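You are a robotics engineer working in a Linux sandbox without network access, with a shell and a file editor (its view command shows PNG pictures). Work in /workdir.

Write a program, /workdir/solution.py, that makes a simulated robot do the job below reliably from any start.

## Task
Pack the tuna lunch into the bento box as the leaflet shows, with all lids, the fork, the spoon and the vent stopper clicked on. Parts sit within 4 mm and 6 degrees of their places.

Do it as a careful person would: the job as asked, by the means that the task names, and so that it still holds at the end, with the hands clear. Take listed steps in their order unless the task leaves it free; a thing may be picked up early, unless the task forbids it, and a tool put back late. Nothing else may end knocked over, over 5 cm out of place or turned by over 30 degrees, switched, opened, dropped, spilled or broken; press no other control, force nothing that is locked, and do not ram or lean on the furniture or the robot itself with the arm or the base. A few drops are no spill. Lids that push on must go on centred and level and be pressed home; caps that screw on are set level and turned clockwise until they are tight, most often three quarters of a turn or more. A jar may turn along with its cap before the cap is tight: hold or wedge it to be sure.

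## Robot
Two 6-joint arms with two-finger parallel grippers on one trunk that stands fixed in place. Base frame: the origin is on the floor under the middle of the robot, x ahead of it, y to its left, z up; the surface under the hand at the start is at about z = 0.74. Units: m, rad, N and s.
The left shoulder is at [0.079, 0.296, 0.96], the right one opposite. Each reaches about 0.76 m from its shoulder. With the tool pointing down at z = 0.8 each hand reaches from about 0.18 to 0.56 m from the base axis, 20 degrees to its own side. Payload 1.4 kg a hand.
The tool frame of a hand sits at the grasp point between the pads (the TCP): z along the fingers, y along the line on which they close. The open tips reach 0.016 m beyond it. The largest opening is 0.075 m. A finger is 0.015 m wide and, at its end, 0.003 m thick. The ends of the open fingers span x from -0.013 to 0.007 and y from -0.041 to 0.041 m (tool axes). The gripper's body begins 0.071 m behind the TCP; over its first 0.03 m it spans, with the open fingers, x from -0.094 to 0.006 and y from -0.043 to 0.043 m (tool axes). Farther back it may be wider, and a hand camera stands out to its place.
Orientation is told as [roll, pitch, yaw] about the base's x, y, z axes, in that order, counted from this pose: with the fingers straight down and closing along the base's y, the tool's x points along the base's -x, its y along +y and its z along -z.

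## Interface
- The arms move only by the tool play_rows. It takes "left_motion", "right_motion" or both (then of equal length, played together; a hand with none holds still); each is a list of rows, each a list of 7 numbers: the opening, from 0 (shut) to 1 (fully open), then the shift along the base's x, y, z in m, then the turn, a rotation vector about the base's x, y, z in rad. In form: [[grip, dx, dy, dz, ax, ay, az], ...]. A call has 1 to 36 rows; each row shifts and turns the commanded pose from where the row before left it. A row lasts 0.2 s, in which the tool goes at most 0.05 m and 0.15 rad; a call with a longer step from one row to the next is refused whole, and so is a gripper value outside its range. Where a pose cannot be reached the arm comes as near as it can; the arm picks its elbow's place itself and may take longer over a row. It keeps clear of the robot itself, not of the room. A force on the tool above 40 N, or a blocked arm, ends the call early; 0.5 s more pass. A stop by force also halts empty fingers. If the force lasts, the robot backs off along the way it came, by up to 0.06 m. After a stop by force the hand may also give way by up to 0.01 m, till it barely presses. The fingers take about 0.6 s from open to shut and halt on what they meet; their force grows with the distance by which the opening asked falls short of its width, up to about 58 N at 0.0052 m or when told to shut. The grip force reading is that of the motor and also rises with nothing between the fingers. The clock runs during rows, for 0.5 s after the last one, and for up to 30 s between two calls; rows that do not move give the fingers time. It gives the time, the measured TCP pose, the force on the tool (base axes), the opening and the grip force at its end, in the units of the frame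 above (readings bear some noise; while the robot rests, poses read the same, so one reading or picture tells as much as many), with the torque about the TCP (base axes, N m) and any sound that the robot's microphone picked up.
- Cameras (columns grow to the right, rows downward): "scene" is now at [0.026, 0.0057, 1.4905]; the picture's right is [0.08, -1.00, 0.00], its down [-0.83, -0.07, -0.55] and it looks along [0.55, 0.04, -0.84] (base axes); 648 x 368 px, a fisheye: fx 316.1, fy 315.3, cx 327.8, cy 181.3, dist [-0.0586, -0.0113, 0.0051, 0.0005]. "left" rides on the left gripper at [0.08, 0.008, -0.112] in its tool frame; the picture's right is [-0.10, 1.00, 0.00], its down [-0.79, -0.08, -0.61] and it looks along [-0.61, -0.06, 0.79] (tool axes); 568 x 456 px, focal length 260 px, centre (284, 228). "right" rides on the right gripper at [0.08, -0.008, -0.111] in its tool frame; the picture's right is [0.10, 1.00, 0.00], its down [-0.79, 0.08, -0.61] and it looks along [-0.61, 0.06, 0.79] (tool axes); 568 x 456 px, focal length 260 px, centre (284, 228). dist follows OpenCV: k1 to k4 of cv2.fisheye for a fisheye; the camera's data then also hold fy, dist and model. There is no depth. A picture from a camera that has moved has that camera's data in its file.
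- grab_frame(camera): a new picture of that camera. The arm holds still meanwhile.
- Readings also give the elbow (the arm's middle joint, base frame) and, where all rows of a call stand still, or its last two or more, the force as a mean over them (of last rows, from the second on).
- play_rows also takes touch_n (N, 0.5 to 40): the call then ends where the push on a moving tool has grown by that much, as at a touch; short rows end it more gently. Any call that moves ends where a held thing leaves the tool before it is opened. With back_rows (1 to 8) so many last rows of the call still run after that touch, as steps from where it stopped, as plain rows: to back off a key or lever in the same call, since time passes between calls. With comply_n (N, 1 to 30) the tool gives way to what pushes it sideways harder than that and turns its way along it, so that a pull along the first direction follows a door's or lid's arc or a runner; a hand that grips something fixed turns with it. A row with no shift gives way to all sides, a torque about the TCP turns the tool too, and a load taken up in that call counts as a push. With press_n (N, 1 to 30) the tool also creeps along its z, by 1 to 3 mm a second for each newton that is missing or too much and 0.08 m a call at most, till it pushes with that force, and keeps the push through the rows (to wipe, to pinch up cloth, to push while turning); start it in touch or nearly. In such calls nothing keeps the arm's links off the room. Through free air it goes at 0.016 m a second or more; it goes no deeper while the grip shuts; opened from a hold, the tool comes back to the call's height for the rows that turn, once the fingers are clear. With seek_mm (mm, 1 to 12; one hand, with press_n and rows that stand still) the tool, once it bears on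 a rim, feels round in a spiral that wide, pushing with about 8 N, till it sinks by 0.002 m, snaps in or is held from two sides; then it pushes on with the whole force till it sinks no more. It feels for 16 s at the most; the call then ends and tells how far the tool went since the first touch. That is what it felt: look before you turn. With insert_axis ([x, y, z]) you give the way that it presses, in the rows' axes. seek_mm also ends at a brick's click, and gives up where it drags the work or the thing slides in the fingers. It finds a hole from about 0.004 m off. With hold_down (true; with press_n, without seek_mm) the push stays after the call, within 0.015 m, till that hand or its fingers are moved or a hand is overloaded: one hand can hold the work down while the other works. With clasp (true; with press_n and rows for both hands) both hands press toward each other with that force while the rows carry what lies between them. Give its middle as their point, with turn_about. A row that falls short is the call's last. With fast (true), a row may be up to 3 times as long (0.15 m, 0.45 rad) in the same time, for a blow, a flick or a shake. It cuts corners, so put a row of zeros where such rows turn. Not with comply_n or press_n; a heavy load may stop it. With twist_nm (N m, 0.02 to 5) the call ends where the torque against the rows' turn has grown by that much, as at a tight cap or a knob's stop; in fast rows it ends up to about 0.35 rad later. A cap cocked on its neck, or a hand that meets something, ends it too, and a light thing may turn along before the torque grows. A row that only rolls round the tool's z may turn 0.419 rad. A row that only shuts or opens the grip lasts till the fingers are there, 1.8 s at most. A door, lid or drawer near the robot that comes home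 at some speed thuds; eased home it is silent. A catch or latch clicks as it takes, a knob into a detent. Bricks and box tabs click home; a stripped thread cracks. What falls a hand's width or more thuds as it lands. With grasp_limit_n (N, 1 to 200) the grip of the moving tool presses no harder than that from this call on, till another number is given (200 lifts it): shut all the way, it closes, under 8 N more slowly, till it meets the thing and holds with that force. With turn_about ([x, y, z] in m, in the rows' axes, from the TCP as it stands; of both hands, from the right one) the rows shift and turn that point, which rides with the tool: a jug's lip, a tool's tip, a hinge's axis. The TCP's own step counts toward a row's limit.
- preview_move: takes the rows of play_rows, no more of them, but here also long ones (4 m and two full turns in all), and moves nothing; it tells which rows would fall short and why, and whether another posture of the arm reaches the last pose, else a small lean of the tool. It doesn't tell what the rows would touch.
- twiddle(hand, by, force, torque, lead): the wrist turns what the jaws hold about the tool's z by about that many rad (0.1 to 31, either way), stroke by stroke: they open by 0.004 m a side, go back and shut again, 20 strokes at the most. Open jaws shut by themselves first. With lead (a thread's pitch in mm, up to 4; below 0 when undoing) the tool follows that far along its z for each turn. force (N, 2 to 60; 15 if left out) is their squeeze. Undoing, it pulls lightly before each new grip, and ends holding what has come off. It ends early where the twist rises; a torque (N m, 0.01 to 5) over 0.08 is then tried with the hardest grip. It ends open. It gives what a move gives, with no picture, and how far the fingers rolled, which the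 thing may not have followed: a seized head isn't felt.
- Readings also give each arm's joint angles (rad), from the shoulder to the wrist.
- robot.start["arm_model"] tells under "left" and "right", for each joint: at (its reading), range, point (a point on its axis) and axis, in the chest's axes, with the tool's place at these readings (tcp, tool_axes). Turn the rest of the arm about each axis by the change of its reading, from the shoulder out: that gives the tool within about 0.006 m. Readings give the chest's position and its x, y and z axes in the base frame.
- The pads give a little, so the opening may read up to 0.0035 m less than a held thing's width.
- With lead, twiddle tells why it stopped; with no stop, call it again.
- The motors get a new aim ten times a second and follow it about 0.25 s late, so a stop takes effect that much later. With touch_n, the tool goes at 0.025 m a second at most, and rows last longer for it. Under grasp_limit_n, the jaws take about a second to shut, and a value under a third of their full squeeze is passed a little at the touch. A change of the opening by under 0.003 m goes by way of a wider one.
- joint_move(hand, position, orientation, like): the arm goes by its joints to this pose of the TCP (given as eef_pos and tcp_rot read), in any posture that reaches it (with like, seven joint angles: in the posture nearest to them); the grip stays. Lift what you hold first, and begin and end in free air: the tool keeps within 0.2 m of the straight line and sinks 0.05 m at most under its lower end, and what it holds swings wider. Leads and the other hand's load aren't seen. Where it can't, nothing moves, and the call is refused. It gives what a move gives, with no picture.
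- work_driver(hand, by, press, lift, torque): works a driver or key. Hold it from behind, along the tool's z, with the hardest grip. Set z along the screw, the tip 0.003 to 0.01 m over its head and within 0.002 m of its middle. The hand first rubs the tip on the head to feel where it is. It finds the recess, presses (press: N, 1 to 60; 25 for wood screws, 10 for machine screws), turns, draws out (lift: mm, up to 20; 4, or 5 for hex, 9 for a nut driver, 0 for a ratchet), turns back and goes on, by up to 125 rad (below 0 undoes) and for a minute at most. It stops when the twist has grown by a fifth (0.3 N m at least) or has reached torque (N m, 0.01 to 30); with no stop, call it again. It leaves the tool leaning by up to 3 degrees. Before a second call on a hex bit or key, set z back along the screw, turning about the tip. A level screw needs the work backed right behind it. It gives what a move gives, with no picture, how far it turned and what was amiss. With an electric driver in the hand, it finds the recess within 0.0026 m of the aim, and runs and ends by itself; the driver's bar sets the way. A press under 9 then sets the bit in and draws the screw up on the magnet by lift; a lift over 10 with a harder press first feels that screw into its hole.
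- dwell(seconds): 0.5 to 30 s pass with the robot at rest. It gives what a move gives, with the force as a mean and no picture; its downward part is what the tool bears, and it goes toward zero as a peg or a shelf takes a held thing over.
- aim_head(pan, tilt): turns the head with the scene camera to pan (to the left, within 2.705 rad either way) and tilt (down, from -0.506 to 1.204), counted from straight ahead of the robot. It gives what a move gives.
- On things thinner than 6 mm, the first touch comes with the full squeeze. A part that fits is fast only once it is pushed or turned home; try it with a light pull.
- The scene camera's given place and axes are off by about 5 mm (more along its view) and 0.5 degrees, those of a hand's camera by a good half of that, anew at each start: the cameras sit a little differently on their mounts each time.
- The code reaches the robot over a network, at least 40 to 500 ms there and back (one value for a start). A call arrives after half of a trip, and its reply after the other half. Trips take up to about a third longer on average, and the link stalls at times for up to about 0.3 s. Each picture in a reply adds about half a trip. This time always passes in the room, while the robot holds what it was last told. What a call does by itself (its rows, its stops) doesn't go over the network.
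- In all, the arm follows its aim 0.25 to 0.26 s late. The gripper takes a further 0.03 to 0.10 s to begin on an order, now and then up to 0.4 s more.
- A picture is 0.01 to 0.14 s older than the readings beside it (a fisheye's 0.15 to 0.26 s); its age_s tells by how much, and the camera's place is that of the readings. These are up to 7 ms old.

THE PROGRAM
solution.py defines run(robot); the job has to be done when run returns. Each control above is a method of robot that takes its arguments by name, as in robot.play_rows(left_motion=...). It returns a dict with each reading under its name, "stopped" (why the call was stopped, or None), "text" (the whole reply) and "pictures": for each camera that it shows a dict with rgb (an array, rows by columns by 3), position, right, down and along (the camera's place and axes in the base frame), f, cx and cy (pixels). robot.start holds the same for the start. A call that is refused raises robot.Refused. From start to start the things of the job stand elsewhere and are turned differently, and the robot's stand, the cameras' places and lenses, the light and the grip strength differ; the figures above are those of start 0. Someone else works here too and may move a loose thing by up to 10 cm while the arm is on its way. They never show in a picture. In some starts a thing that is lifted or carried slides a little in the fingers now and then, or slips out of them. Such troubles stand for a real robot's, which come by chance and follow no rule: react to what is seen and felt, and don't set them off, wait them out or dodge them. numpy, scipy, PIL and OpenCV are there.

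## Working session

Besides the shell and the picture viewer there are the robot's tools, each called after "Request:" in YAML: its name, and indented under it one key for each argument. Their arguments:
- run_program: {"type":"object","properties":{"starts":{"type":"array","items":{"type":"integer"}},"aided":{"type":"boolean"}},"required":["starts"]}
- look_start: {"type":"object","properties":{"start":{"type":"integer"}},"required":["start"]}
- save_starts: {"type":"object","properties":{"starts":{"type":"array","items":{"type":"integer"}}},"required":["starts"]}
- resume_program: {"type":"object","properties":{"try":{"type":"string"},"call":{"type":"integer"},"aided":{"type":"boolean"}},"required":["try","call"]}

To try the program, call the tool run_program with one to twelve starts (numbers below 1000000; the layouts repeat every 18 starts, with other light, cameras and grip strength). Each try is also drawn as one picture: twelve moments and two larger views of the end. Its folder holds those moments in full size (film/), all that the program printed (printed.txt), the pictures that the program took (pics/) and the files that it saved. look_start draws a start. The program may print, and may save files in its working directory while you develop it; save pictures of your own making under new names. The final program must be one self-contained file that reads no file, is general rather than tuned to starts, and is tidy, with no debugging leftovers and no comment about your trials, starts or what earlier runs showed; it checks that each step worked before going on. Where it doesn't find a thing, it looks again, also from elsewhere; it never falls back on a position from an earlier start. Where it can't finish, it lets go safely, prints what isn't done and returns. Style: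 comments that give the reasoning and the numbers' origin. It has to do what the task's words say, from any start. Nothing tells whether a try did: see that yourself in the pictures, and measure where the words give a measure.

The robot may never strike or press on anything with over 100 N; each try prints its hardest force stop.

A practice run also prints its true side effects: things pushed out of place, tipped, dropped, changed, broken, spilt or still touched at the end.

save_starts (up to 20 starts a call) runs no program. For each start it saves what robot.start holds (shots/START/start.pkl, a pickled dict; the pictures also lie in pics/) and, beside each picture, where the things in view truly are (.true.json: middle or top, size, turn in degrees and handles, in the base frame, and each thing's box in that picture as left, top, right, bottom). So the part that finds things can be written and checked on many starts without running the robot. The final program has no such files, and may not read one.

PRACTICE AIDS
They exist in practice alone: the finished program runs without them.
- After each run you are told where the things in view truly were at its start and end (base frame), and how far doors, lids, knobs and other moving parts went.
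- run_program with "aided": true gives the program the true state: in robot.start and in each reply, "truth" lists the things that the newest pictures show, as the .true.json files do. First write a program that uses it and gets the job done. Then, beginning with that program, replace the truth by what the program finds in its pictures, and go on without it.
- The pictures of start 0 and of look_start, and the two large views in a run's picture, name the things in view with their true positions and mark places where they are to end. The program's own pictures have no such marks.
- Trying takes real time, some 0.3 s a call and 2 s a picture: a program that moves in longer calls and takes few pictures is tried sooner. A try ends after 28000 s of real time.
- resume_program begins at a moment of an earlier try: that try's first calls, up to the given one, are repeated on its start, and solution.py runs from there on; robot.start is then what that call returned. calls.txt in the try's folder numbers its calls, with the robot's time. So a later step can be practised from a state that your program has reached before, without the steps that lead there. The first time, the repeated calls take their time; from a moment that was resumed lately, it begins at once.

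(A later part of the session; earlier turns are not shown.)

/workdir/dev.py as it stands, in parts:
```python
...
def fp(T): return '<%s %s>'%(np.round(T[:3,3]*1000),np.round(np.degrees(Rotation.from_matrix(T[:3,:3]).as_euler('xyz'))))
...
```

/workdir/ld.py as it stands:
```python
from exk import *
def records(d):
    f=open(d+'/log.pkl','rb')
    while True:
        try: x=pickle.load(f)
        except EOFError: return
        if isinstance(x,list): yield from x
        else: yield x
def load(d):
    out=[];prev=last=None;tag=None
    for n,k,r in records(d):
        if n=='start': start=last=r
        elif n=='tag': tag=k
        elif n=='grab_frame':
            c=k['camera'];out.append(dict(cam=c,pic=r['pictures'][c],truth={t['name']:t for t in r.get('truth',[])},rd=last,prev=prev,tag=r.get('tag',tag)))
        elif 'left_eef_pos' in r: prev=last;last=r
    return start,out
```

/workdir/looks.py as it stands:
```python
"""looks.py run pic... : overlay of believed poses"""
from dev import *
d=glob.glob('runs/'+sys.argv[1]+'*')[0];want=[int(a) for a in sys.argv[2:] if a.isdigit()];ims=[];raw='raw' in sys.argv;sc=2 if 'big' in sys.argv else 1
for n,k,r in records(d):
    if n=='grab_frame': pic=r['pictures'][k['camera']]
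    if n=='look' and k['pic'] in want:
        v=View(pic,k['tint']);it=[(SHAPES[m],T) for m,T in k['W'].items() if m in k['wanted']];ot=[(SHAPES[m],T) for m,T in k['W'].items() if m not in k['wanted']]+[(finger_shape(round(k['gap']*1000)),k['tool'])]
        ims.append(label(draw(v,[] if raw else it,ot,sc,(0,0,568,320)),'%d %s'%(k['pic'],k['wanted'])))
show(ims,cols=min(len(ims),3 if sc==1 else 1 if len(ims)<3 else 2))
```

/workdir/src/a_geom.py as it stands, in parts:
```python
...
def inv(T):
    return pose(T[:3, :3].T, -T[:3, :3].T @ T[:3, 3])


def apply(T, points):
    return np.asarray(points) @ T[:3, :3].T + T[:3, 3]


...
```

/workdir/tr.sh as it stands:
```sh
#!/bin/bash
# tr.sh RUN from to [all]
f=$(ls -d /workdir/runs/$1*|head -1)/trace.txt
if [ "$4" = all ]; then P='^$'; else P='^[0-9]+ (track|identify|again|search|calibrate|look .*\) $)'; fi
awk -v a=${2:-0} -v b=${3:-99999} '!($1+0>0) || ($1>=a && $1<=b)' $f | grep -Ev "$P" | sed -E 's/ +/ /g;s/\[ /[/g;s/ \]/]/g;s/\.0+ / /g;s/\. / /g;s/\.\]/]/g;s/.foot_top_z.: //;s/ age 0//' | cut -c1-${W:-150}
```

```bash
cd /workdir; python sm.py 013; cat src/e_belief.py; cat src/c_kin.py
```

```text
013_start23  last celL
    ice@101 g2; may@212 p2 [refused, refused, refused, refused]; celL@342 [refused, refused, refused, refused];
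013_start24 323 END sim 659 real 771 cpu 63 MB 179 last mayL
    tub@121 p2; mayL@276 ["293:what it goes on cant be", "299:what it goes on cant be", "305:what it goes on cant be", "311:what it goes on cant be"] FAILED;
013_start26 37 END sim 116 real 174 cpu 28 MB 179 last LD
    LD@17 [CRASH];
013_start28 690 END sim 1351 real 1880 cpu 286 MB 277 last stp
    cel@209 g2; mayL@280 g2; celL@319 ["364:it cant be seen in its ", 374:it has gone from its pla, 385:no way was found to take, 395:it has gone from its pla] FAILED; spo@498 p2 g2; for@564 p2 g2; stp@621 p2 g2;
013_start29 628 END sim 1076 real 1388 cpu 80 MB 190 last stp
    ice@94 [104:the arm stopped on its w, 120:it has slid in the finge]; tubL@157 p4 [165:the fingers met somethin]; cel@267 [269:it has gone from its pla]; celL@348 p7; cra@452 g2;
013_start30 346 END sim 798 real 912 cpu 99 MB 285 last mayL
    tubL@153 p2 [169:it has slid in the finge]; may@210 [220:no way was found to take, 232:no way was found to take, 244:no way was found to take, 256:no way was found to take] FAILED; cel@280 g2; mayL@343 [CRASH];
013_start32 65 END sim 169 real 220 cpu 35 MB 187 last LD
    LD@17 g3 ["30:the fingers didnt close", "45:the fingers didnt close", CRASH];
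013_start34 628 END sim 1162 real 1465 cpu 126 MB 187 last stp
    LD@17 g2 ["30:the fingers didnt close"]; ice@112 g2; tubL@187 g2; oni@300 [303:it has gone from its pla]; mayL@329 g2; oniL@405 [refused, refused, refused, refused] FAILED; cra@461 [refused, 463:it has gone from its pla]; LID@493 p3;
013_start35 390 END sim 816 real 1072 cpu 177 MB 186 last oniL
    LD@17 g2 ["30:the fingers didnt close"]; tubL@162 [169:no way was found to take, 177:no way was found to take, 185:no way was found to take, 193:no way was found to take] FAILED; mayL@291 p3; oniL@374 [390:it has slid in the finge, 390:no way was found to go o, 390:no way was found to go o, 390:no way was found to go o] FAILED;
013_start37 947 END sim 1696 real 2136 cpu 158 MB 265 last stp
    LD@17 p2; SD@59 p8 g2 [67:the arm stopped on its w, 69:the arm stopped on its w, 71:the arm stopped on its w, 77:it has gone from its pla]; ice@261 g2; tub@303 g3 [315:it slipped out of the fi]; tubL@358 p7 g2 [501:the arm stopped on its w, 505:no way was found to take, 517:no way was found to take, 527:no way was found to take] FAILED; cel@568 g2; oni@607 p2 [619:it has slid in the finge]; cra@715 g4 [745:it has slid in the finge, 763:it has slid in the finge]; LID@793 ["826:it cant be seen in its ", "830:it cant be seen in its "]; spo@845 [849:no way was found to take, 857:no way was found to take, 865:no way was found to take, 873:no way was found to take] FAILED;
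013_start38 579 END sim 1085 real 1373 cpu 102 MB 187 last stp
    ice@102 p2 g3; tub@174 g2; oniL@382 p2; spo@489 g2 ["499:the fingers didnt close"];
013_start39 639 END sim 1190 real 1501 cpu 91 MB 188 last stp
    for@441 p3 g3; stp@540 p4 g3 [548:it has gone from its pla];

# ---------------------------------------------------------------- one Kalman filter for arms, cameras and parts

HANDS = ("left", "right")


def spread(shift, angle):
    return np.diag(np.r_[np.broadcast_to(shift, 3), np.broadcast_to(angle, 3)] ** 2)


class Belief:
    """Where everything truly is, and how sure that is.

    The readings are off by up to 6 degrees and 15 mm, almost wholly through errors that stay the
    same within a start: joint offsets, the arm's foot, the camera's mount, sag, and play in two
    joints. These are estimated along with the parts, so every picture of a part also calibrates
    the arm that took it. A part's pose is kept relative to what carries it.
    """

    def __init__(self, start):
        self.x, self.P = np.zeros(0), np.zeros((0, 0))
        self.slots, self.parent, self.nominal, self.shape = {}, {}, {}, {}
        self.kinematics = {hand: Kinematics(start, hand) for hand in HANDS}
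        self.q, self.way, self.mount, self.q_seen = {}, {}, {}, {}
        self.head = np.eye(4)
        for hand in HANDS:
            reading = tool_reading(start, hand)
            self.q[hand] = self.q_seen[hand] = self.kinematics[hand].angles(reading)[0]
            self.way[hand] = np.zeros(6)
            self.mount[hand] = inv(reading) @ View(start["pictures"][hand]).given
            self._add((hand, "joints"), np.diag(np.array([0.5, 1, 1, 3, 2, 3]) * DEG) ** 2)
            self._add((hand, "foot"), spread(3 * MM, 0.5 * DEG))
            self._add((hand, "mount"), spread(2.5 * MM, 0.25 * DEG))
            self._add((hand, "sag"), np.diag([0.02, 0.02, 0.05]) ** 2)
            self._add((hand, "rest"), self.REST)
        self._add("scene", spread([0.005, 0.005, 0.008], 0.5 * DEG))

    REST = spread(0.6 * MM, 0.15 * DEG)  # what the error model leaves over; it changes with posture
    PLAY = np.array([0.11, 0.01, 0, 0.01, 0.035, 0.01]) * DEG  # how far each link trails its motor
    SAG = np.array([-0.025, -0.01, -0.05])  # rad per m of lever, at shoulder, elbow and wrist

    def _add(self, key, covariance):
        if key not in self.slots:
            self.slots[key] = slice(len(self.x), len(self.x) + len(covariance))
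            self.x, self.P = np.pad(self.x, (0, len(covariance))), np.pad(self.P, (0, len(covariance)))
        k = self.slots[key]
        self.x[k], self.P[k], self.P[:, k] = 0, 0, 0
        self.P[k, k] = covariance

    def _get(self, key):
        return self.x[self.slots[key]]

    def note_reading(self, hand, reading):
        q = self.kinematics[hand].angles(reading)[0]
        change = q - self.q[hand]
        change[np.abs(change) < 0.08 * DEG] = 0
        self.way[hand] = np.clip(self.way[hand] + change / (0.12 * DEG), -1, 1)
        self.q[hand] = q

    def note_posture(self, hand):
        """Let the unmodelled error drift by how far the arm has gone since its last picture."""
        kept = np.exp(-norm((self.q[hand] - self.q_seen[hand]) * [1, 1, 1, 0.7, 0.7, 0.5]) / 0.8 - 0.03)
        k = self.slots[hand, "rest"]
        self.x[k] *= kept
        self.P[k] *= kept
        self.P[:, k] *= kept
        self.P[k, k] += (1 - kept ** 2) * self.REST
        self.q_seen[hand] = self.q[hand]

    def tool(self, hand, q=None):
        """The true tool pose at the present (or other) joint readings."""
        arm = self.kinematics[hand]
        q = self.q[hand] if q is None else q
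        T, axes, points = arm.chain(q)
        levers = np.cross(axes[1:4], apply(T, [-0.03, 0, -0.13]) - points[1:4])[:, 2]
        true = q + self._get((hand, "joints")) - self.PLAY * self.way[hand]
        true[1:4] += levers * (self.SAG + self._get((hand, "sag")))
        return moved(twist(self._get((hand, "foot")), arm.foot) @ arm.chain(true)[0], self._get((hand, "rest")))

    def reading_for(self, hand, T):
        """The pose that the readings have to show for the tool to be truly at T."""
        reading = T
        for _ in range(4):
            reading = moved(reading, difference(T, self.tool(hand, self.kinematics[hand].angles(reading)[0])))
        return reading

    def reach(self, hand, tools):
        """Joint readings for many true tool poses, and their room to the limits; good to about a degree."""
        arm = self.kinematics[hand]
        return arm.angles(inv(twist(self._get((hand, "foot")), arm.foot)) @ tools, self._get((hand, "joints")))

    def pose(self, name):
        """Pose of a part, of a hand, or of a camera such as ("left", "camera")."""
        if name is None:
            return np.eye(4)
        if name in HANDS:
            return self.tool(name)
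        if name == ("scene", "camera"):
            return self.head @ twist(self._get("scene"))
        if isinstance(name, tuple):
            return self.tool(name[0]) @ self.mount[name[0]] @ twist(self._get((name[0], "mount")))
        return self.pose(self.parent[name]) @ self.nominal[name] @ twist(self._get(name), self.shape[name].middle)

    def _keys(self, name):
        if name is None:
            return []
        if name in HANDS:
            return [(name, part) for part in ("joints", "foot", "sag", "rest")]
        if isinstance(name, tuple):
            return ["scene"] if name[0] == "scene" else self._keys(name[0]) + [(name[0], "mount")]
        return self._keys(self.parent[name]) + [name]

    def relative(self, frame, name):
        """Pose of a part in a frame, and its Jacobian (shift of the part's middle, turn) by the state."""
        middle = flat(*self.shape[name].middle) if name in self.shape else np.eye(4)
        T = inv(self.pose(frame)) @ self.pose(name)
        J = np.zeros((6, len(self.x)))
        for key in set(self._keys(frame)) ^ set(self._keys(name)):  # what both share cancels out
            for i in range(self.slots[key].start, self.slots[key].stop):
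                self.x[i] += 1e-6
                other = inv(self.pose(frame)) @ self.pose(name)
                self.x[i] -= 1e-6
                change = (other[:3, :3] - T[:3, :3]) @ T[:3, :3].T
                J[:, i] = np.r_[((other - T) @ middle)[:3, 3], change[2, 1], change[0, 2], change[1, 0]] / 1e-6
        return T, J

    def covariance(self, frame, name):
        T, J = self.relative(frame, name)
        return T, J @ self.P @ J.T + spread(1e-5, 1e-4)

    def observe(self, frame, name, measured, information):
        """Take in a measured pose of a part in a frame. Large corrections are linearised twice."""
        middle = flat(*self.shape[name].middle) if name in self.shape else np.eye(4)
        before = self.x.copy()
        for _ in range(3):
            T, J = self.relative(frame, name)
            miss = difference(measured @ middle, T @ middle) + J @ (self.x - before)
            gain = self.P @ J.T @ np.linalg.solve(np.eye(6) + information @ J @ self.P @ J.T, information)
            step, self.x = before + gain @ miss - self.x, before + gain @ miss
            if np.abs(step).max() < 0.02:
                break
        self.P -= gain @ J @ self.P
        self.P = (self.P + self.P.T) / 2

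    def put(self, name, shape, T, covariance, parent=None):
        """Start a part afresh at T in its parent's frame. The covariance is in the part's own axes."""
        self.shape[name], self.parent[name], self.nominal[name] = shape, parent, T
        self._add(name, covariance)

    def attach(self, name, parent):
        """From now on the part goes with another parent; what is known about it stays."""
        T, J = self.relative(parent, name)
        A = np.eye(len(self.x))
        A[self.slots[name]] = np.kron(np.eye(2), T[:3, :3].T) @ J
        self.P = A @ self.P @ A.T
        self.x[self.slots[name]] = 0
        self.parent[name], self.nominal[name] = parent, T

    def forget(self, name):
        self.parent.pop(name, None)

    def loosen(self, name, covariance):
        self.P[self.slots[name], self.slots[name]] += covariance


# ---------------------------------------------------------------- arm kinematics

class Kinematics:
    """Closed-form model of one arm, with its lengths and ranges taken from robot.start.

    Angles: azimuth, then shoulder, elbow and wrist pitch in that vertical plane, the wrist's
    swing out of the plane, and the roll about the tool's z.
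    """

    def __init__(self, start, hand):
        model = start["arm_model"][hand]
        used = [0, 1, 3, 4, 5, 6]  # the third entry is a stand-in without any range
        points = np.array(model["point"])[used] + start["chest position"]
        axes, at = np.array(model["axis"])[used], np.array(model["at"])[used]
        tool = np.array(model["tool_axes"])
        wrist = points[5] + axes[5] * ((points[4] - points[5]) @ axes[5])
        self.foot = np.r_[points[0, :2], points[1, 2]]
        self.offset = norm(points[1] - self.foot)
        self.upper, self.fore, self.link = norm(np.diff([*points[1:4], wrist], axis=0))
        self.tcp = tool @ (np.array(model["tcp"]) + start["chest position"] - wrist)
        forearm = points[3] - points[2]
        crank = np.arctan2(norm(forearm[:2]), forearm[2]) - at[1] - at[2]
        zero = np.array([0, 0, crank, -crank, -np.pi / 2, 0])
        self.low, self.high = np.array(model["range"])[used].T + zero
        self.low[0], self.high[0] = -2.0, 2.0  # nothing of the job lies behind the robot

    def chain(self, q):
        """Tool pose, and axis and a point of each joint."""
        out, side = np.array([np.cos(q[0]), np.sin(q[0]), 0]), np.array([-np.sin(q[0]), np.cos(q[0]), 0])
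        links = [np.sin(a) * out + np.cos(a) * UP for a in np.cumsum(q[1:4])]
        points = np.cumsum([self.foot, self.offset * out, self.upper * links[0],
                            self.fore * links[1], self.link * links[2], np.zeros(3)], axis=0)
        across = np.cross(side, links[2])
        z = np.cos(q[4]) * links[2] + np.sin(q[4]) * side
        x = np.cos(q[5]) * across + np.sin(q[5]) * np.cross(z, across)
        R = np.array([x, np.cross(z, x), z]).T
        return pose(R, points[5] + R @ self.tcp), np.array([UP, side, side, side, -across, z]), points

    def angles(self, T, offsets=0.0):
        """Joint angles (less offsets) for tool poses (..., 4, 4), and how far inside all limits they are."""
        x, z = T[..., :3, 0], T[..., :3, 2]
        wrist = T[..., :3, 3] - T[..., :3, :3] @ self.tcp - self.foot
        azimuth = np.arctan2(wrist[..., 1], wrist[..., 0])
        c, s = np.cos(azimuth), np.sin(azimuth)
        side = np.stack([-s, c, 0 * c], -1)
        pitch = np.arctan2(c * z[..., 0] + s * z[..., 1], z[..., 2]) % (2 * np.pi)
        across = np.stack([c * np.cos(pitch), s * np.cos(pitch), -np.sin(pitch)], -1)
        roll = np.arctan2((x * np.cross(z, across)).sum(-1), (x * across).sum(-1))
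        out = norm(wrist[..., :2]) - self.offset - self.link * np.sin(pitch)
        up = wrist[..., 2] - self.link * np.cos(pitch)
        bend = (out ** 2 + up ** 2 - self.upper ** 2 - self.fore ** 2) / (2 * self.upper * self.fore)
        elbow = np.arccos(np.clip(bend, -1, 1))
        shoulder = np.arctan2(out, up) - np.arctan2(self.fore * np.sin(elbow), self.upper + self.fore * np.cos(elbow))
        swing = np.arcsin(np.clip((z * side).sum(-1), -1, 1))
        q = np.stack([azimuth, shoulder, elbow, pitch - shoulder - elbow, swing, roll], -1) - offsets
        room = np.minimum(q - self.low, self.high - q)
        # An almost straight elbow bends a lot for very little reach, so its room is counted by reach.
        room[..., 2] = np.minimum(room[..., 2], 3 * (np.cos(max(self.low[2], 0)) - bend))
        return q, room.min(-1)
```

```bash
cd /workdir; grep -h " reply " runs/013*/trace.txt | sed -E 's/^[0-9]+ reply (left|right) //; s/[0-9.-]+/N/g' | cut -c1-150 | sort | uniq -c | sort -rn | head -30; grep -h REFUSED runs/013*/trace.txt | cut -d' ' -f3- | sed -E 's/[0-9.-]+/N/g'| sort | uniq -c; cat t66.py
```

```text
     51 heard: snap
     50 left hand out of reach, approached as far as the arm can: row N (row N: the arm would meet the robot's body; short by N m and N rad)
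     43 right hand out of reach, approached as far as the arm can: row N (row N: the arm would meet the other arm; short by N m and N rad)
     23 stopped in row N (left hand): the force on the tool passed its limit at N N (the readings are from after the stop); the commanded pose is now the mea
     21 stopped (left hand): the arm was blocked (forearm on the other arm); the commanded pose is now the measured one
     13 right hand out of reach, approached as far as the arm can: row N (row N: the arm would meet the robot's body; short by N m and N rad)
     11 stopped (left hand): the force on the tool passed its limit at N N (the readings are from after the stop); the commanded pose is now the measured one
      1 the left forearm leant on something, up to N N / stopped (left hand): the arm was blocked (hand on the robot's body); the commanded pose is now the me
      1 the left forearm leant on something, up to N N / stopped (left hand): the arm was blocked (arm near the other arm); the commanded pose is now the meas
      1 the left forearm leant on something, up to N N / stopped (left hand): the arm was blocked (arm near the other arm); the commanded pose is now the mea
      1 stopped in row N (right hand): the held thing left the tool; the commanded pose is now the measured one
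      1 right hand out of reach, approached as far as the arm can: row N (row N: the arm would meet the robot's body; short by N m and N rad) / stoppe
      1 right hand out of reach, approached as far as the arm can: row N (row N: the arm would meet the other arm; short by N m and N rad) / the lef
      1 left hand out of reach, approached as far as the arm can: row N (row N: the arm can't take that pose from this posture; short by N m and N rad)
      1 heard: pop
     77 it found no way there; nothing moved
from dev import *
import re
for d in sorted(glob.glob('runs/01[23]*')):
    c=0;shown=0;prev=None
    for n,k,r in records(d):
        if n in('move','look','start'): continue
        c+=1
        if "robot's body" in r['text'] and shown<5 and n=='play_rows':
            hand='left' if 'left_motion' in k else 'right';T=tool_reading(r,hand);g=gripper(r[hand+'_finger_gap']);rc=room_clearance(apply(T,g.points));i=rc.argmin();shown+=1
            print(d[-2:],c,hand,fp(T@pose(FINGERS_DOWN)),'rc %.0f'%(rc[i]*1000),np.int32(g.points[i]*1000),np.int32(apply(T,g.points[i])*1000),re.findall(r'short by [\d.]+ m',r['text'])[:1])
```

```bash
cd /workdir; ./tr.sh 013_start32 17 66; ./tr.sh 013_start35 17 50;
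```

```text
17 ===== long divider sim 60 real 93 cpu 15
22 route long divider 0.004 ((left 0 0 [347 425 792] 35 0) (left 1 0 [366 156 788] 8 0.000))
28 at grasp [-0.6 -0.4 -0.2 -0.1 -0.1 -0.2]
29 gap long divider 0.007 <[-0.5 0.5 43.8] [179.9 0.1 -0.2]>
30 TROUBLE long divider the fingers didn't close on it properly
36 route long divider 0.247 ((left 0 30 [361 422 793] 35 0) (left 1 30 [360 155 788] 8 0.000))
43 at grasp [-1.1 1 -0.3 0 0 0.1]
44 gap long divider 0.008 <[15.9 -1 41.8] [-179.9 30 0.2]>
45 TROUBLE long divider the fingers didn't close on it properly
51 route long divider 5.827 ((left 0 0 [407 421 792] 35 0) (left 3 0 [394 133 944] 20 0) (right 3 75 [350 -33 937] 20 0) (right 3 75 [300 -37 937] 20 
57 at grasp [-0.4 -0.6 -0.2 0.1 0.1 -0.2]
58 gap long divider 0.002 <[54.5 0.4 43.9] [179.9 0.1 179.8]>
58 route long divider 5.429 ((left 3 0 [394 133 944] 20 0) (right 3 75 [350 -33 937] 20 0) (right 3 75 [300 -37 937] 20 0) (left 3 30 [300 86 945] 20 
65 Traceback (most recent call last):
 File "solution.py", line 2366, in run
 try: job.run()
 ~~~~~~~^^
 File "solution.py", line 2300, in run
 if not self.pack(name):
 ~~~~~~~~~^^^^^^
 File "solution.py", line 2283, in pack
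 self.step(name)
 ~~~~~~~~~^^^^^^
 File "solution.py", line 2261, in step
 self.hand_over(holder, legs[0], legs[1])
 ~~~~~~~~~~~~~~^^^^^^^^^^^^^^^^^^^^^^^^^^
 File "solution.py", line 2027, in hand_over
 if taker.error(tool) > 0.005:
 ^^^^^^^^^^^
AttributeError: 'Arm' object has no attribute 'error'

65 END sim 169 real 220 cpu 35 MB 187
17 ===== long divider sim 60 real 91 cpu 15
22 route long divider 0.010 ((left 0 0 [406 388 793] 35 0) (left 1 0 [410 149 788] 8 0.000))
28 at grasp [1.1 -0.3 0.7 -0 -0.2 -0.1]
29 gap long divider 0.007 <[1.3 0.2 44.7] [-180 -0.2 179.9]>
30 TROUBLE long divider the fingers didn't close on it properly
36 route long divider 0.230 ((left 0 30 [395 386 794] 35 0) (left 1 30 [410 155 788] 8 0.000))
42 at grasp [-0.4 0.5 0.7 -0.2 0.2 -0.1]
43 gap long divider 0.002 <[16.8 -0.3 42.4] [-179.7 -29.8 179.9]>
43 route long divider 0 ((left 1 30 [410 156 789] 8 0.000))
45 watcher <[290.4 74.1 936] [179.8 49.9 -148.7]>
47 aimed [-1.2 1.8 79.5 -0.2 0.1 0.5]
50 aimed [-0.8 -0 73.2 -0.3 0 0.2]
```

```bash
cd /workdir; cat dev.py | head -80; ./tr.sh 013_start32 17 30 all
```

```text
import glob,pickle,time,sys
def source(pat='[a-y]*.py'): return ''.join(open(f).read() for f in sorted(glob.glob('/workdir/src/'+pat)))
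exec(compile(source(),'src','exec'))
from ld import records
np.set_printoptions(linewidth=200,suppress=True,precision=2)
def draw(view,items,others=(),scale=2,crop=None):
    im=cv2.resize(np.clip(view.image,0,255).astype(np.uint8),None,fx=scale,fy=scale,interpolation=cv2.INTER_CUBIC)
    for i,(m,T) in enumerate(items):
        e=visible_edges(view,m,T,[*others,*items[:i],*items[i+1:]])
        for u,c in zip(e['pixel'],e['contrast']): cv2.circle(im,tuple(np.round(((u+.5)*scale-.5)*16).astype(int)),12,(255,0,255) if c else (255,255,0),-1,cv2.LINE_AA,4)
    if crop is not None: crop=[int(max(c,0)*scale) for c in crop];im=im[crop[1]:crop[3],crop[0]:crop[2]]
    return im
def around(view,m,T,others=(),size=300,more=()):
    uv=view.project(apply(T,m.corners));lo,hi=np.maximum(uv.min(0),0),np.minimum(uv.max(0),[view.width,view.height]);c=(lo+hi)/2;w=max((hi-lo).max()/2+8,20)
    sc=int(np.clip(np.ceil(size/2/w),1,8));im=draw(view,[(m,T),*more],others,sc,(*(c-w),*(c+w)))
    if im.size==0: return np.zeros((size,size,3),np.uint8)
    f=size/max(im.shape[:2]);return cv2.resize(im,None,fx=f,fy=f,interpolation=cv2.INTER_AREA)
def label(im,t): im=np.ascontiguousarray(im);cv2.putText(im,str(t),(2,12),0,0.45,(0,0,0),3);cv2.putText(im,str(t),(2,12),0,0.45,(255,255,255),1);return im
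def show(ims,out='/workdir/v/a.png',cols=1):
    if not isinstance(ims,list): ims=[ims]
    h=max(i.shape[0] for i in ims);w=max(i.shape[1] for i in ims);W=np.zeros((h*((len(ims)+cols-1)//cols),w*cols,3),np.uint8)
    for k,i in enumerate(ims): W[k//cols*h:k//cols*h+i.shape[0],k%cols*w:k%cols*w+i.shape[1]]=i
    cv2.imwrite(out,W[...,::-1])
def optimise(mk,par,V,free,its=3,sig=(0.002,0.02),prior=1.0,zero_mean=False):
    """V: [view,T,others,(cov about the guess T0)]"""
    par=dict(par)
    for it in range(its):
        M=mk(par);Ms=[]
        for k in free:
            for d in (0.01,-0.01):
                m=mk({**par,k:par[k]+d})
                if len(m.edges)==len(M.edges): break
            Ms.append((m,d))
        A=np.eye(len(free))/prior**2;b=np.zeros(len(free));sc=[];rs=[]
        for e in V:
            v=e[0];cov=e[3] if len(e)>3 else spread(*sig);F=Fit(v,M,e[1],cov,e[2],tries=6)
            if F.score==0: continue
            T=F.T;S=F.edges;S['point']=edge_points(M,T,S['index'])['point'];S['pixel']=v.project(S['point']);J=edge_jacobian(v,S,apply(T,M.middle))
            x=difference(T@flat(*M.middle),e[1]@flat(*M.middle))
            if len(e)<4: e[1]=T;x*=0
            K=np.stack([((v.project(edge_points(m,T,S['index'])['point'])-S['pixel'])*S['normal']).sum(1)/d for m,d in Ms],1);w=F.w*0.3;r=F.residual
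            H=(J.T*w)@J+np.linalg.inv(cov);C=(J.T*w)@K
            A+=(K.T*w)@K-C.T@np.linalg.solve(H,C);b+=(K.T*w)@r-C.T@np.linalg.solve(H,(J.T*w)@r-np.linalg.solve(cov,x));sc.append(F.score);rs.append(np.sqrt((w*r*r).sum()/w.sum()))
        x=np.linalg.solve(A,b)
        for k,d in zip(free,x): par[k]+=d*1.3
    print('n %d score %.3f rms %.3f'%(len(sc),np.mean(sc),np.mean(rs)),{k:round(float(par[k]),2) for k in free})
    return par
NAME={'bento box':'box','tuna salad tub':'tub','salad tub lid':'tub lid','cracker pack':'crackers','bento lid':'lid','lunch fork':'fork','lunch spoon':'spoon','vent stopper':'stopper'}
def truths(L): return {NAME.get(t['name'],t['name']):t for t in L}
def tpose(t):
    T=flat(*t['centre'][:2],t['centre'][2]-t['size'][2]/2,t['yaw']*DEG)
    return T@flat(0,-.003) if t['name']=='long divider' else T
def trace(*a): pass
SHOW=np.array([1e3,1e3,1e3,57.3,57.3,57.3]);trace_truth=trace_move=trace_reply=trace_look=trace_checkpoint=trace
def checkpoint(path):
    c=pickle.load(open(path,'rb'));B=Belief(c['start']);B.__dict__.update(c['B']);B.shape.update({n:SHAPES[n] for n in B.nominal});G=Ground()
    G.board,G.bare=[np.unpackbits(x)[:250*560].reshape(250,560)>0 for x in c['E'][3:5]];return B,G,c
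def fp(T): return '<%s %s>'%(np.round(T[:3,3]*1000),np.round(np.degrees(Rotation.from_matrix(T[:3,:3]).as_euler('xyz'))))
def groundmap(B,G):
    im=np.dstack([G.bare*120+G.board*100,G.bare*120+G.board*60,G.bare*120]).astype(np.uint8)
    for n in B.parent:
        cells=(apply(B.pose(n),SHAPES[n].corners)[:,1::-1]-G.CORNER[::-1])/G.CELL;cv2.polylines(im,[cv2.convexHull(np.int32(cells))],True,(0,255,0))
    return cv2.resize(im[::-1,::-1],None,fx=2,fy=2,interpolation=cv2.INTER_NEAREST)
class _Fake:
    class Refused(Exception): pass
    def __init__(s,start): s.start=start;s.next=None
    def grab_frame(s,camera): return dict(pictures={camera:s.next})
def fakejob(path):
    c=pickle.load(open(path,'rb'));r=_Fake(c['start']);job=Job(r);B=job.belief;B.__dict__.update(c['B']);B.shape.update({n:SHAPES[n] for n in B.nominal})
    for h,a in c['A'].items(): job.arms[h].__dict__.update(a)
    e=job.eyes;e.tints,e.sure,w,b,b2=c['E'][:5];e.ground.board,e.ground.bare=[np.unpackbits(x)[:250*560].reshape(250,560)>0 for x in(b,b2)];job.done=c['done'];return job
def pictures(d):
    out={};i=0
    for n,k,r in records(d):
        if n=='start': pass
        if n=='grab_frame': last=(k['camera'],r['pictures'][k['camera']])
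        if n=='look': out[k['pic']]=(*last,k)
    return out
def _fm(a):
    if isinstance(a,np.ndarray) and a.shape==(4,4): return fp(a)
17 track box 0.503 4.402 1.541
17 look right pic 7 (box) 
17 ===== long divider sim 60 real 93 cpu 15
20 track box 0.574 0.918 1.980
20 identify long divider ((ider 0 0.690 99.800) (ider 0 0.560 78.400))
20 look left pic 8 (long divider) 
22 track box 0 0 0
22 track long divider 0.579 1.068 2.202
22 identify spoon ((poon 1 0.800 52.300) (fork 0 0.400 23.000) (fork 0 0.280 8.000) (poon 1 0.320 4.100))
22 look left pic 9 (long divider) 
22 route long divider 0.004 ((left 0 0 [347 425 792] 35 0) (left 1 0 [366 156 788] 8 0.000))
24 track box 0.599 0.542 1.009
24 track long divider 0.578 0.736 1.270
24 look left pic 10 (long divider) 
28 at grasp [-0.6 -0.4 -0.2 -0.1 -0.1 -0.2]
29 gap long divider 0.007 <[-0.5 0.5 43.8] [179.9 0.1 -0.2]>
30 TROUBLE long divider the fingers didn't close on it properly
 File "solution.py", line 2366, in run
 try: job.run()
 ~~~~~~~^^
 File "solution.py", line 2300, in run
 if not self.pack(name):
 ~~~~~~~~~^^^^^^
 File "solution.py", line 2283, in pack
 self.step(name)
 ~~~~~~~~~^^^^^^
 File "solution.py", line 2261, in step
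 self.hand_over(holder, legs[0], legs[1])
 ~~~~~~~~~~~~~~^^^^^^^^^^^^^^^^^^^^^^^^^^
 File "solution.py", line 2027, in hand_over
 if taker.error(tool) > 0.005:
 ^^^^^^^^^^^
AttributeError: 'Arm' object has no attribute 'error'
```

```bash
cd /workdir; cat > t70.py <<'E'
from dev import *
for s in (32,34,35,38,39,29):
    d='runs/013_start%d'%s;c=0;tr=None;W=None
    for n,k,r in records(d):
        if n=='look':
            if 'long divider' in k['W']: W=k['camera']@k['W']['long divider'];Bx=k['camera']@k['W']['box']
            continue
        if n in('move','start'): continue
        c+=1
        for t in r.get('truth') or []:
            if t['name']=='long divider': tr=t
        if n=='play_rows' and k.get('grasp_limit_n'):
            h='left' if 'left_motion' in k else 'right'
            print(s,c,'gap',r[h+'_finger_gap'],'belief',fp(W),'truth',np.round(np.array(tr['centre'])*1000),tr['yaw'],'err in own axes',apply(inv(W),tr['centre'])*1000,k['grasp_limit_n'],len(k[h+'_motion']),r[h+'_grip_force']);break
E
python t70.py; python looks.py 013_start32 10 big
```

```text
32 29 gap 0.0068 belief <[347. 425. 749.] [ -0.  -0. 180.]> truth [346. 423. 776.] -1.0 err in own axes [ 1.02  1.76 27.1 ] 50 2 54.7
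34 29 gap 0.007 belief <[360. 470. 748.] [0. 0. 4.]> truth [360. 468. 776.] 4.0 err in own axes [-0.26 -1.77 28.08] 50 2 54.2
35 29 gap 0.0074 belief <[406. 388. 749.] [ 1.  0. -3.]> truth [402. 389. 776.] -3.0 err in own axes [-3.99  1.1  26.68] 50 2 55.3
38 30 gap 0.0024 belief <[534. 337. 750.] [-0.  0. -0.]> truth [531. 344. 776.] 0.0 err in own axes [-3.49  6.45 25.77] 50 2 54.3
39 30 gap 0.0024 belief <[403. 295. 749.] [-0.  1.  2.]> truth [400. 295. 776.] 2.0 err in own axes [-2.94 -0.24 26.48] 50 2 54.3
29 31 gap 0.0021 belief <[384. 393. 751.] [ 0. -0. -2.]> truth [393. 390. 776.] -3.0 err in own axes [ 9.46 -2.19 25.25] 50 2 56.9
```

View /workdir/v/a.png

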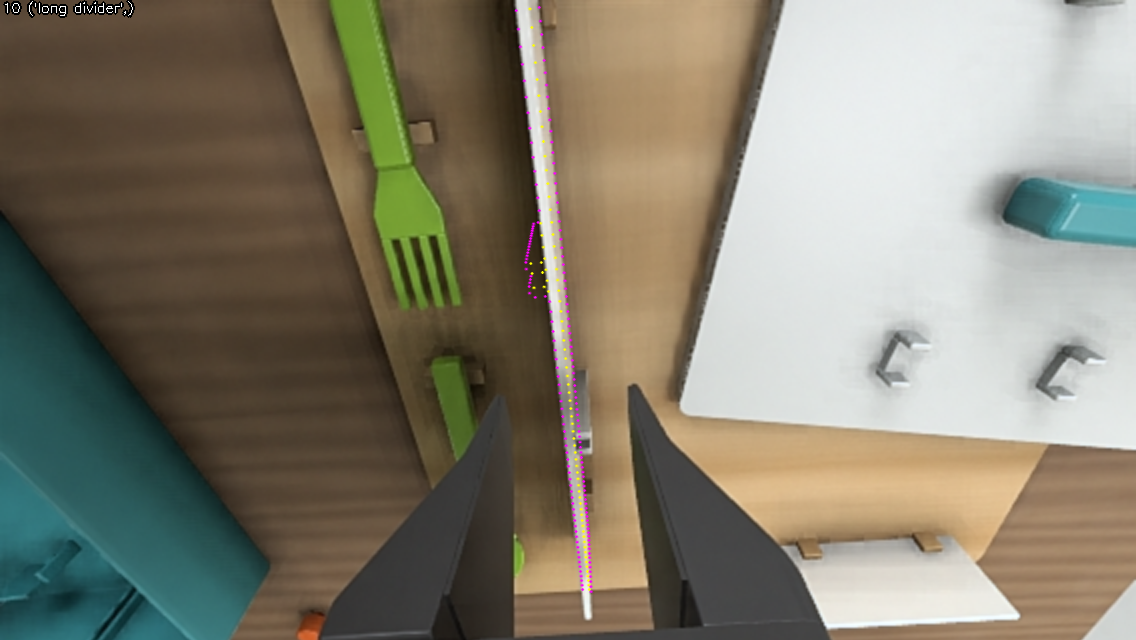

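```bash
cd /workdir; cat src/d1_vision.py
```

```text
# ---------------------------------------------------------------- seeing: fitting a shape's edges to a picture

# Hue (degrees), its half range, and the saturation from which a pixel begins and fully counts.
# Wood has a hue near 32 and a saturation up to 0.5, so the warm colours need more than that.
HUES = {TEAL: (185, 24, 0.12, 0.24), BLUE: (215, 16, 0.25, 0.45), PURPLE: (303, 34, 0.15, 0.3),
        RED: (0, 12, 0.3, 0.5), ORANGE: (28, 11, 0.55, 0.75), YELLOW: (46, 10, 0.5, 0.7),
        GREEN: (104, 24, 0.2, 0.4), LIME: (85, 22, 0.3, 0.5), RUST: (15, 12, 0.5, 0.72), WOOD: (32, 14, 0.2, 0.3)}


def ramp(value, low, high):
    return np.clip((value - low) / (high - low), 0, 1)


def colour_cast(picture):
    """A camera's tint, from what is grey: walls and robot, or the gripper's body in a hand camera."""
    rows = cv2.blur(picture["rgb"].astype(np.float32), (5, 5))[0 if picture.get("model") == "fisheye" else 310:]
    pixels = rows[(rows.min(2) > 15) & (rows.max(2) < 235)]
    tints, cast_ = pixels / pixels.mean(1, keepdims=True), np.ones(3, np.float32)
    for width in (0.15, 0.08):
        near = np.abs(tints - cast_).max(1) < width
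        cast_ = np.median(tints[near], axis=0) if near.sum() > 500 else cast_
    return cast_


class View:
    """One picture, with its lens and how well each pixel matches each colour."""

    def __init__(self, picture, tint=np.float32(1)):
        self.lens = {k: v for k, v in picture.items() if k != "rgb"}
        u, _, v = np.linalg.svd(np.array([picture[k] for k in ("right", "down", "along")], float).T)
        self.given = pose(u @ v, picture["position"])
        self.image = cv2.GaussianBlur(picture["rgb"].astype(np.float32) / tint, (0, 0), 0.6)
        self.fisheye = picture.get("model") == "fisheye"
        self.width = self.image.shape[1]
        # The gripper's body fills a hand camera's picture from row 300 down.
        self.height = self.image.shape[0] if self.fisheye else 300
        self.hsv = cv2.cvtColor(self.image / 255, cv2.COLOR_RGB2HSV)
        self.maps = {}

    def project(self, points):
        lens = self.lens
        xy = points[..., :2] / np.maximum(points[..., 2:], 1e-3)
        if self.fisheye:
            r = np.maximum(norm(xy), 1e-9)
            angle = np.arctan(r)
            xy = xy * (angle * np.polyval([*lens["dist"][::-1], 1], angle ** 2) / r)[..., None]
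        # The given centre counts from a pixel's corner, OpenCV from its middle.
        return xy * [lens["f"], lens.get("fy", lens["f"])] + [lens["cx"] - 0.5, lens["cy"] - 0.5]

    def rays(self, pixels):
        lens = self.lens
        xy = (np.asarray(pixels, float) + 0.5 - [lens["cx"], lens["cy"]]) / [lens["f"], lens.get("fy", lens["f"])]
        if self.fisheye:
            xy = cv2.fisheye.undistortPoints(xy[:, None], np.eye(3), np.array(lens["dist"], float))[:, 0]
        return unit(np.c_[xy, np.ones(len(xy))])

    def holds(self, pixels, margin=3):
        u, v = pixels[..., 0], pixels[..., 1]
        return (u > margin) & (u < self.width - 1 - margin) & (v > margin) & (v < self.height - 1 - margin)

    def likeness(self, colour):
        if colour not in self.maps:
            hue, saturation, value = cv2.split(self.hsv)
            if colour == WHITE:
                # In shade a white face takes on the colours around it, but less of the wood's own hue.
                match = ramp(saturation - 0.12 * ramp(hue, 38, 50), 0.36, 0.18) * ramp(value, 0.12, 0.3)
            elif colour == DARK:
                match = ramp(saturation, 0.4, 0.2) * ramp(value, 0.55, 0.35)
            elif colour == BAMBOO:
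                # The boards are 4 degrees of hue yellower than the table, also in shade.
                wood = self.likeness(WOOD)
                hue = cv2.medianBlur(hue, 5) - np.clip(np.percentile(np.r_[hue[wood > 0.9], 30], 20), 28, 30.5)
                match = wood * ramp(hue, 1.2, 3.2) * ramp(hue, 12, 8)
            else:
                middle, half, low, high = HUES[colour]
                match = ramp(np.abs((hue - middle + 180) % 360 - 180), half * 1.2, half * 0.7) * ramp(saturation, low, high)
            self.maps[colour] = match.astype(np.float32)
        return self.maps[colour]


def sample(image, pixels):
    pixels = pixels.astype(np.float32)
    return cv2.remap(image, pixels[..., 0], pixels[..., 1], cv2.INTER_LINEAR, borderMode=cv2.BORDER_REPLICATE)


def edge_points(shape, T, k=slice(None)):
    """A shape's edge points in the camera's frame, moved to where a rounded edge appears to lie."""
    edges = shape.edges[k]
    points, along, normal1, normal2 = (edges[:, i:i + 3] @ T[:3, :3].T for i in (0, 3, 6, 9))
    points += T[:3, 3]
    kind, to_eye = edges[:, 12], unit(-points)
    facing1, facing2 = (normal1 * to_eye).sum(1), (normal2 * to_eye).sum(1)
    outline = ((facing1 > 0) != (facing2 > 0)) & (kind != HOLLOW)
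    outward = unit(np.cross(along, to_eye))
    outward *= np.sign((outward * (normal1 + normal2)).sum(1))[:, None]
    corner = unit(normal1 + normal2)
    rounded = points + (edges[:, 13] * (kind == RIM))[:, None] * (
        np.where(outline[:, None], outward, corner) - normal1 - normal2)
    shown = (outline | ((facing1 > 0) & (facing2 > 0) & (kind != FLANK))) & (points[:, 2] > 0.03)
    shown &= np.abs((along * to_eye).sum(1)) < 0.97
    # The light comes from above, so at a top edge the top face is the brighter side.
    lit = ((kind == RIM) & (edges[:, 11] > 0.9) & (facing2 > 0.3)) * np.sign((normal1 * outward).sum(1))
    grazing = np.where(outline, np.maximum(facing1, facing2), np.minimum(facing1, facing2)) < 0.25
    grazing |= kind == BRIM
    return dict(point=rounded, start=points + 0.3 * MM * corner, along=along, outward=outward, outline=outline,
                shown=shown, lit=lit, grazing=grazing, weight=edges[:, 14], colour=shape.colours[k])


def visible_edges(view, shape, T, others):
    """The edge points that nothing hides, with their pixels and the colour expected beyond them."""
    e = edge_points(shape, T)
    e["index"], e["pixel"] = np.arange(len(shape.edges)), view.project(e["point"])
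    k = np.flatnonzero(e["shown"] & view.holds(e["pixel"]))
    things = [(shape, T), *others]
    k = k[np.isinf(cast(things, e["start"][k], unit(-e["start"][k]), norm(e["start"][k]))[0])]
    e = {name: values[k] for name, values in e.items()}
    beyond = cast(things, np.zeros((len(k), 3)), unit(e["point"] + 1.5 * MM * e["outward"]), np.full(len(k), 2.0))[1]
    e["contrast"] = e["outline"] & (beyond != e["colour"])
    e["tangent"] = unit(view.project(e["point"] + 1e-4 * e["along"]) - e["pixel"])
    normal = e["tangent"][:, ::-1] * [1, -1]
    e["normal"] = normal * np.sign(((view.project(e["point"] + 1e-4 * e["outward"]) - e["pixel"]) * normal).sum(1))[:, None]
    return {name: values[e["contrast"]] for name, values in e.items()} if shape.only_outline else e


def edge_candidates(view, e, reach):
    """For each edge point the four likeliest steps in the picture across it: offset (px) and quality."""
    offsets = np.arange(-reach - 3, reach + 4.0)
    pixels = e["pixel"][:, None] + e["normal"][:, None] * offsets[None, :, None]
    lines = [sample(view.image, pixels + e["tangent"][:, None] * side) for side in (-1.2, 0, 1.2)]
    mean = sum(lines) / 3
    slope = np.pad((mean[:, 2:] - mean[:, :-2]) / 2, ((0, 0), (1, 1), (0, 0)))
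    across = np.sqrt((slope ** 2).sum(2))
    lengthwise = (((lines[2] - lines[0])[:, 3:-3] / 2.4) ** 2).sum(2)
    here, before, after = across[:, 3:-3], across[:, 2:-4], across[:, 4:-2]
    position = offsets[3:-3] + np.clip(0.5 * (before - after) / np.minimum(before - 2 * here + after, -1e-6), -0.5, 0.5)
    relative = here / (np.sqrt((mean[:, 3:-3] ** 2).sum(2)) + 30)
    strongest = cv2.dilate(across, np.ones((1, 7), np.uint8))[:, 3:-3]
    # A good step is a peak, stands out of the grain, runs along the edge and is no halo of a stronger one.
    quality = ((here > before) & (here >= after)) * relative ** 2 / (relative ** 2 + 0.025 ** 2)
    quality *= here ** 2 / (here ** 2 + 4 * lengthwise + 1e-6) * np.clip(1.6 * here / (strongest + 1e-6), 0, 1) ** 2
    shading = np.where(slope[:, 3:-3].sum(2) * e["lit"][:, None] > 0, 0.06, 0.6)
    for colour in np.unique(e["colour"]):
        k = e["colour"] == colour
        match = sample(view.likeness(colour), pixels[k])
        inside, outside = np.maximum(match[:, 1:-5], match[:, :-6]), np.minimum(match[:, 5:-1], match[:, 6:])
        grazing = e["grazing"][k, None]  # a face seen that flat mirrors the table instead of showing its colour
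        least = np.where(grazing, 0.25, 0.05)
        quality[k] *= np.where(e["contrast"][k, None], least + (1 - least) * np.clip(inside - outside, 0, 1),
                               shading[k] * np.where(grazing, np.maximum(inside, outside), np.minimum(inside, outside)))
    quality *= view.holds(pixels[:, 3:-3], 2)
    best = np.argsort(-quality, 1)[:, :4]
    return np.take_along_axis(position, best, 1), np.take_along_axis(quality, best, 1)


def edge_jacobian(view, e, centre):
    """How far (px) each edge point moves across its edge for a shift, and a turn about `centre`."""
    rate = np.stack([((view.project(e["point"] + 1e-5 * axis) - e["pixel"]) * e["normal"]).sum(1) / 1e-5
                     for axis in np.eye(3)], 1)
    return np.c_[rate, np.cross(e["point"] - centre, rate)]


def consensus(J, position, quality, weight, prior, covariance, tries):
    """The motion that brings most edge points onto candidates, sought from several random beginnings."""
    rng = np.random.default_rng(0)
    root = np.linalg.cholesky(covariance)
    A, position, quality, weight = (np.float32(a) for a in (J @ root, position - (J @ prior)[:, None], quality, weight))
    n = A.shape[1]
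    outer = (A[:, :, None] * A[:, None]).reshape(len(A), -1)
    gain = 0.25  # neighbouring points share their errors, so four count as one

    def step(Z, width):
        miss = position - (Z @ A.T)[..., None]
        share = quality / (1 + (miss / width) ** 2) ** 2
        total = share.sum(2)
        w, residual = weight * total / (total + 0.15), (share * miss).sum(2) / (total + 1e-9)
        H = (w @ outer).reshape(-1, n, n) * (gain / width ** 2) + np.eye(n)
        change = np.linalg.solve(H, ((w * residual) @ A * (gain / width ** 2) - Z)[..., None])[..., 0]
        merit = gain * (weight * np.log1p(total / 0.15)).sum(1) - 0.5 * (Z * Z).sum(1)
        return np.float32(Z + change), merit, w, residual

    Z = np.float32(rng.normal(size=(tries, n)) * 0.8)
    Z[0] = 0
    for width in np.geomspace(max(0.8 * np.sqrt(np.median((A * A).sum(1))), 1.5), 1.2, 8 if tries > 1 else 3):
        Z = step(Z, width)[0]
    for _ in range(2 if tries > 1 else 0):
        # Thin walls give look-alike edges close together: try again along the weakly fixed directions.
        Z = Z[np.argsort(-step(Z, 1.2)[1])[:max(1, tries // 4)]]
        w = step(Z[:1], 1.2)[2][0]
        spread = np.linalg.cholesky(np.linalg.inv((w @ outer).reshape(n, n) / (9 * w.sum() + 1e-6) + np.eye(n)))
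        Z = np.float32(np.vstack([Z, Z[:1] + rng.normal(size=(tries - len(Z), n)) @ spread.T * 0.7]))
        for width in (3, 2, 1.5, 1.2, 1.2):
            Z[1:] = step(Z[1:], width)[0]
    Z = Z[[np.argmax(step(Z, 1.0)[1])]]
    for _ in range(3):
        Z, _, w, residual = step(Z, 0.9)
    return prior + root @ Z[0], w[0], residual[0]


class Fit:
    """A shape's pose in a camera's frame, fitted to the picture from a guess.

    `covariance` is that of the guess, for a shift and a turn about the shape's middle.
    """

    def __init__(self, view, shape, guess, covariance, others=(), tries=12):
        self.T, self.score, self.length, self.merit = guess, 0.0, 0.0, -99.0
        centre, x, reach = apply(guess, shape.middle), np.zeros(6), None
        while reach != 3:
            e = visible_edges(view, shape, self.T, others)
            if len(e["pixel"]) < 8:
                self.score = 0.0
                return
            J = edge_jacobian(view, e, centre + x[:3])
            if reach is None:
                spread = np.sqrt(np.percentile(((J @ covariance) * J).sum(1), 80))
                reach, prior, trust = int(np.clip(2.5 * spread, 5, 45)), x, covariance
            else:
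                reach = max(3, round(reach / 2.7))
                near = J.T @ J / len(J) / (reach / 2.5) ** 2
                trust = np.linalg.inv(np.linalg.inv(covariance) + near)
                prior = trust @ near @ x
            position, quality = edge_candidates(view, e, reach)
            x, w, self.residual = consensus(J, position + (J @ x)[:, None], quality, e["weight"], prior, trust,
                                            tries if reach > 4 else 1)
            self.T = twist(x, centre) @ guess
        self.edges, self.w, self.information = e, w, (J.T * w) @ J
        self.length = e["weight"].sum() * 3 * MM
        self.score = w.sum() / e["weight"].sum()
        self.surprise = np.sqrt(x @ np.linalg.solve(covariance, x))
        self.merit = w.sum() - 0.3 * e["weight"].sum()  # edge points found beyond chance; for comparing rival fits
```

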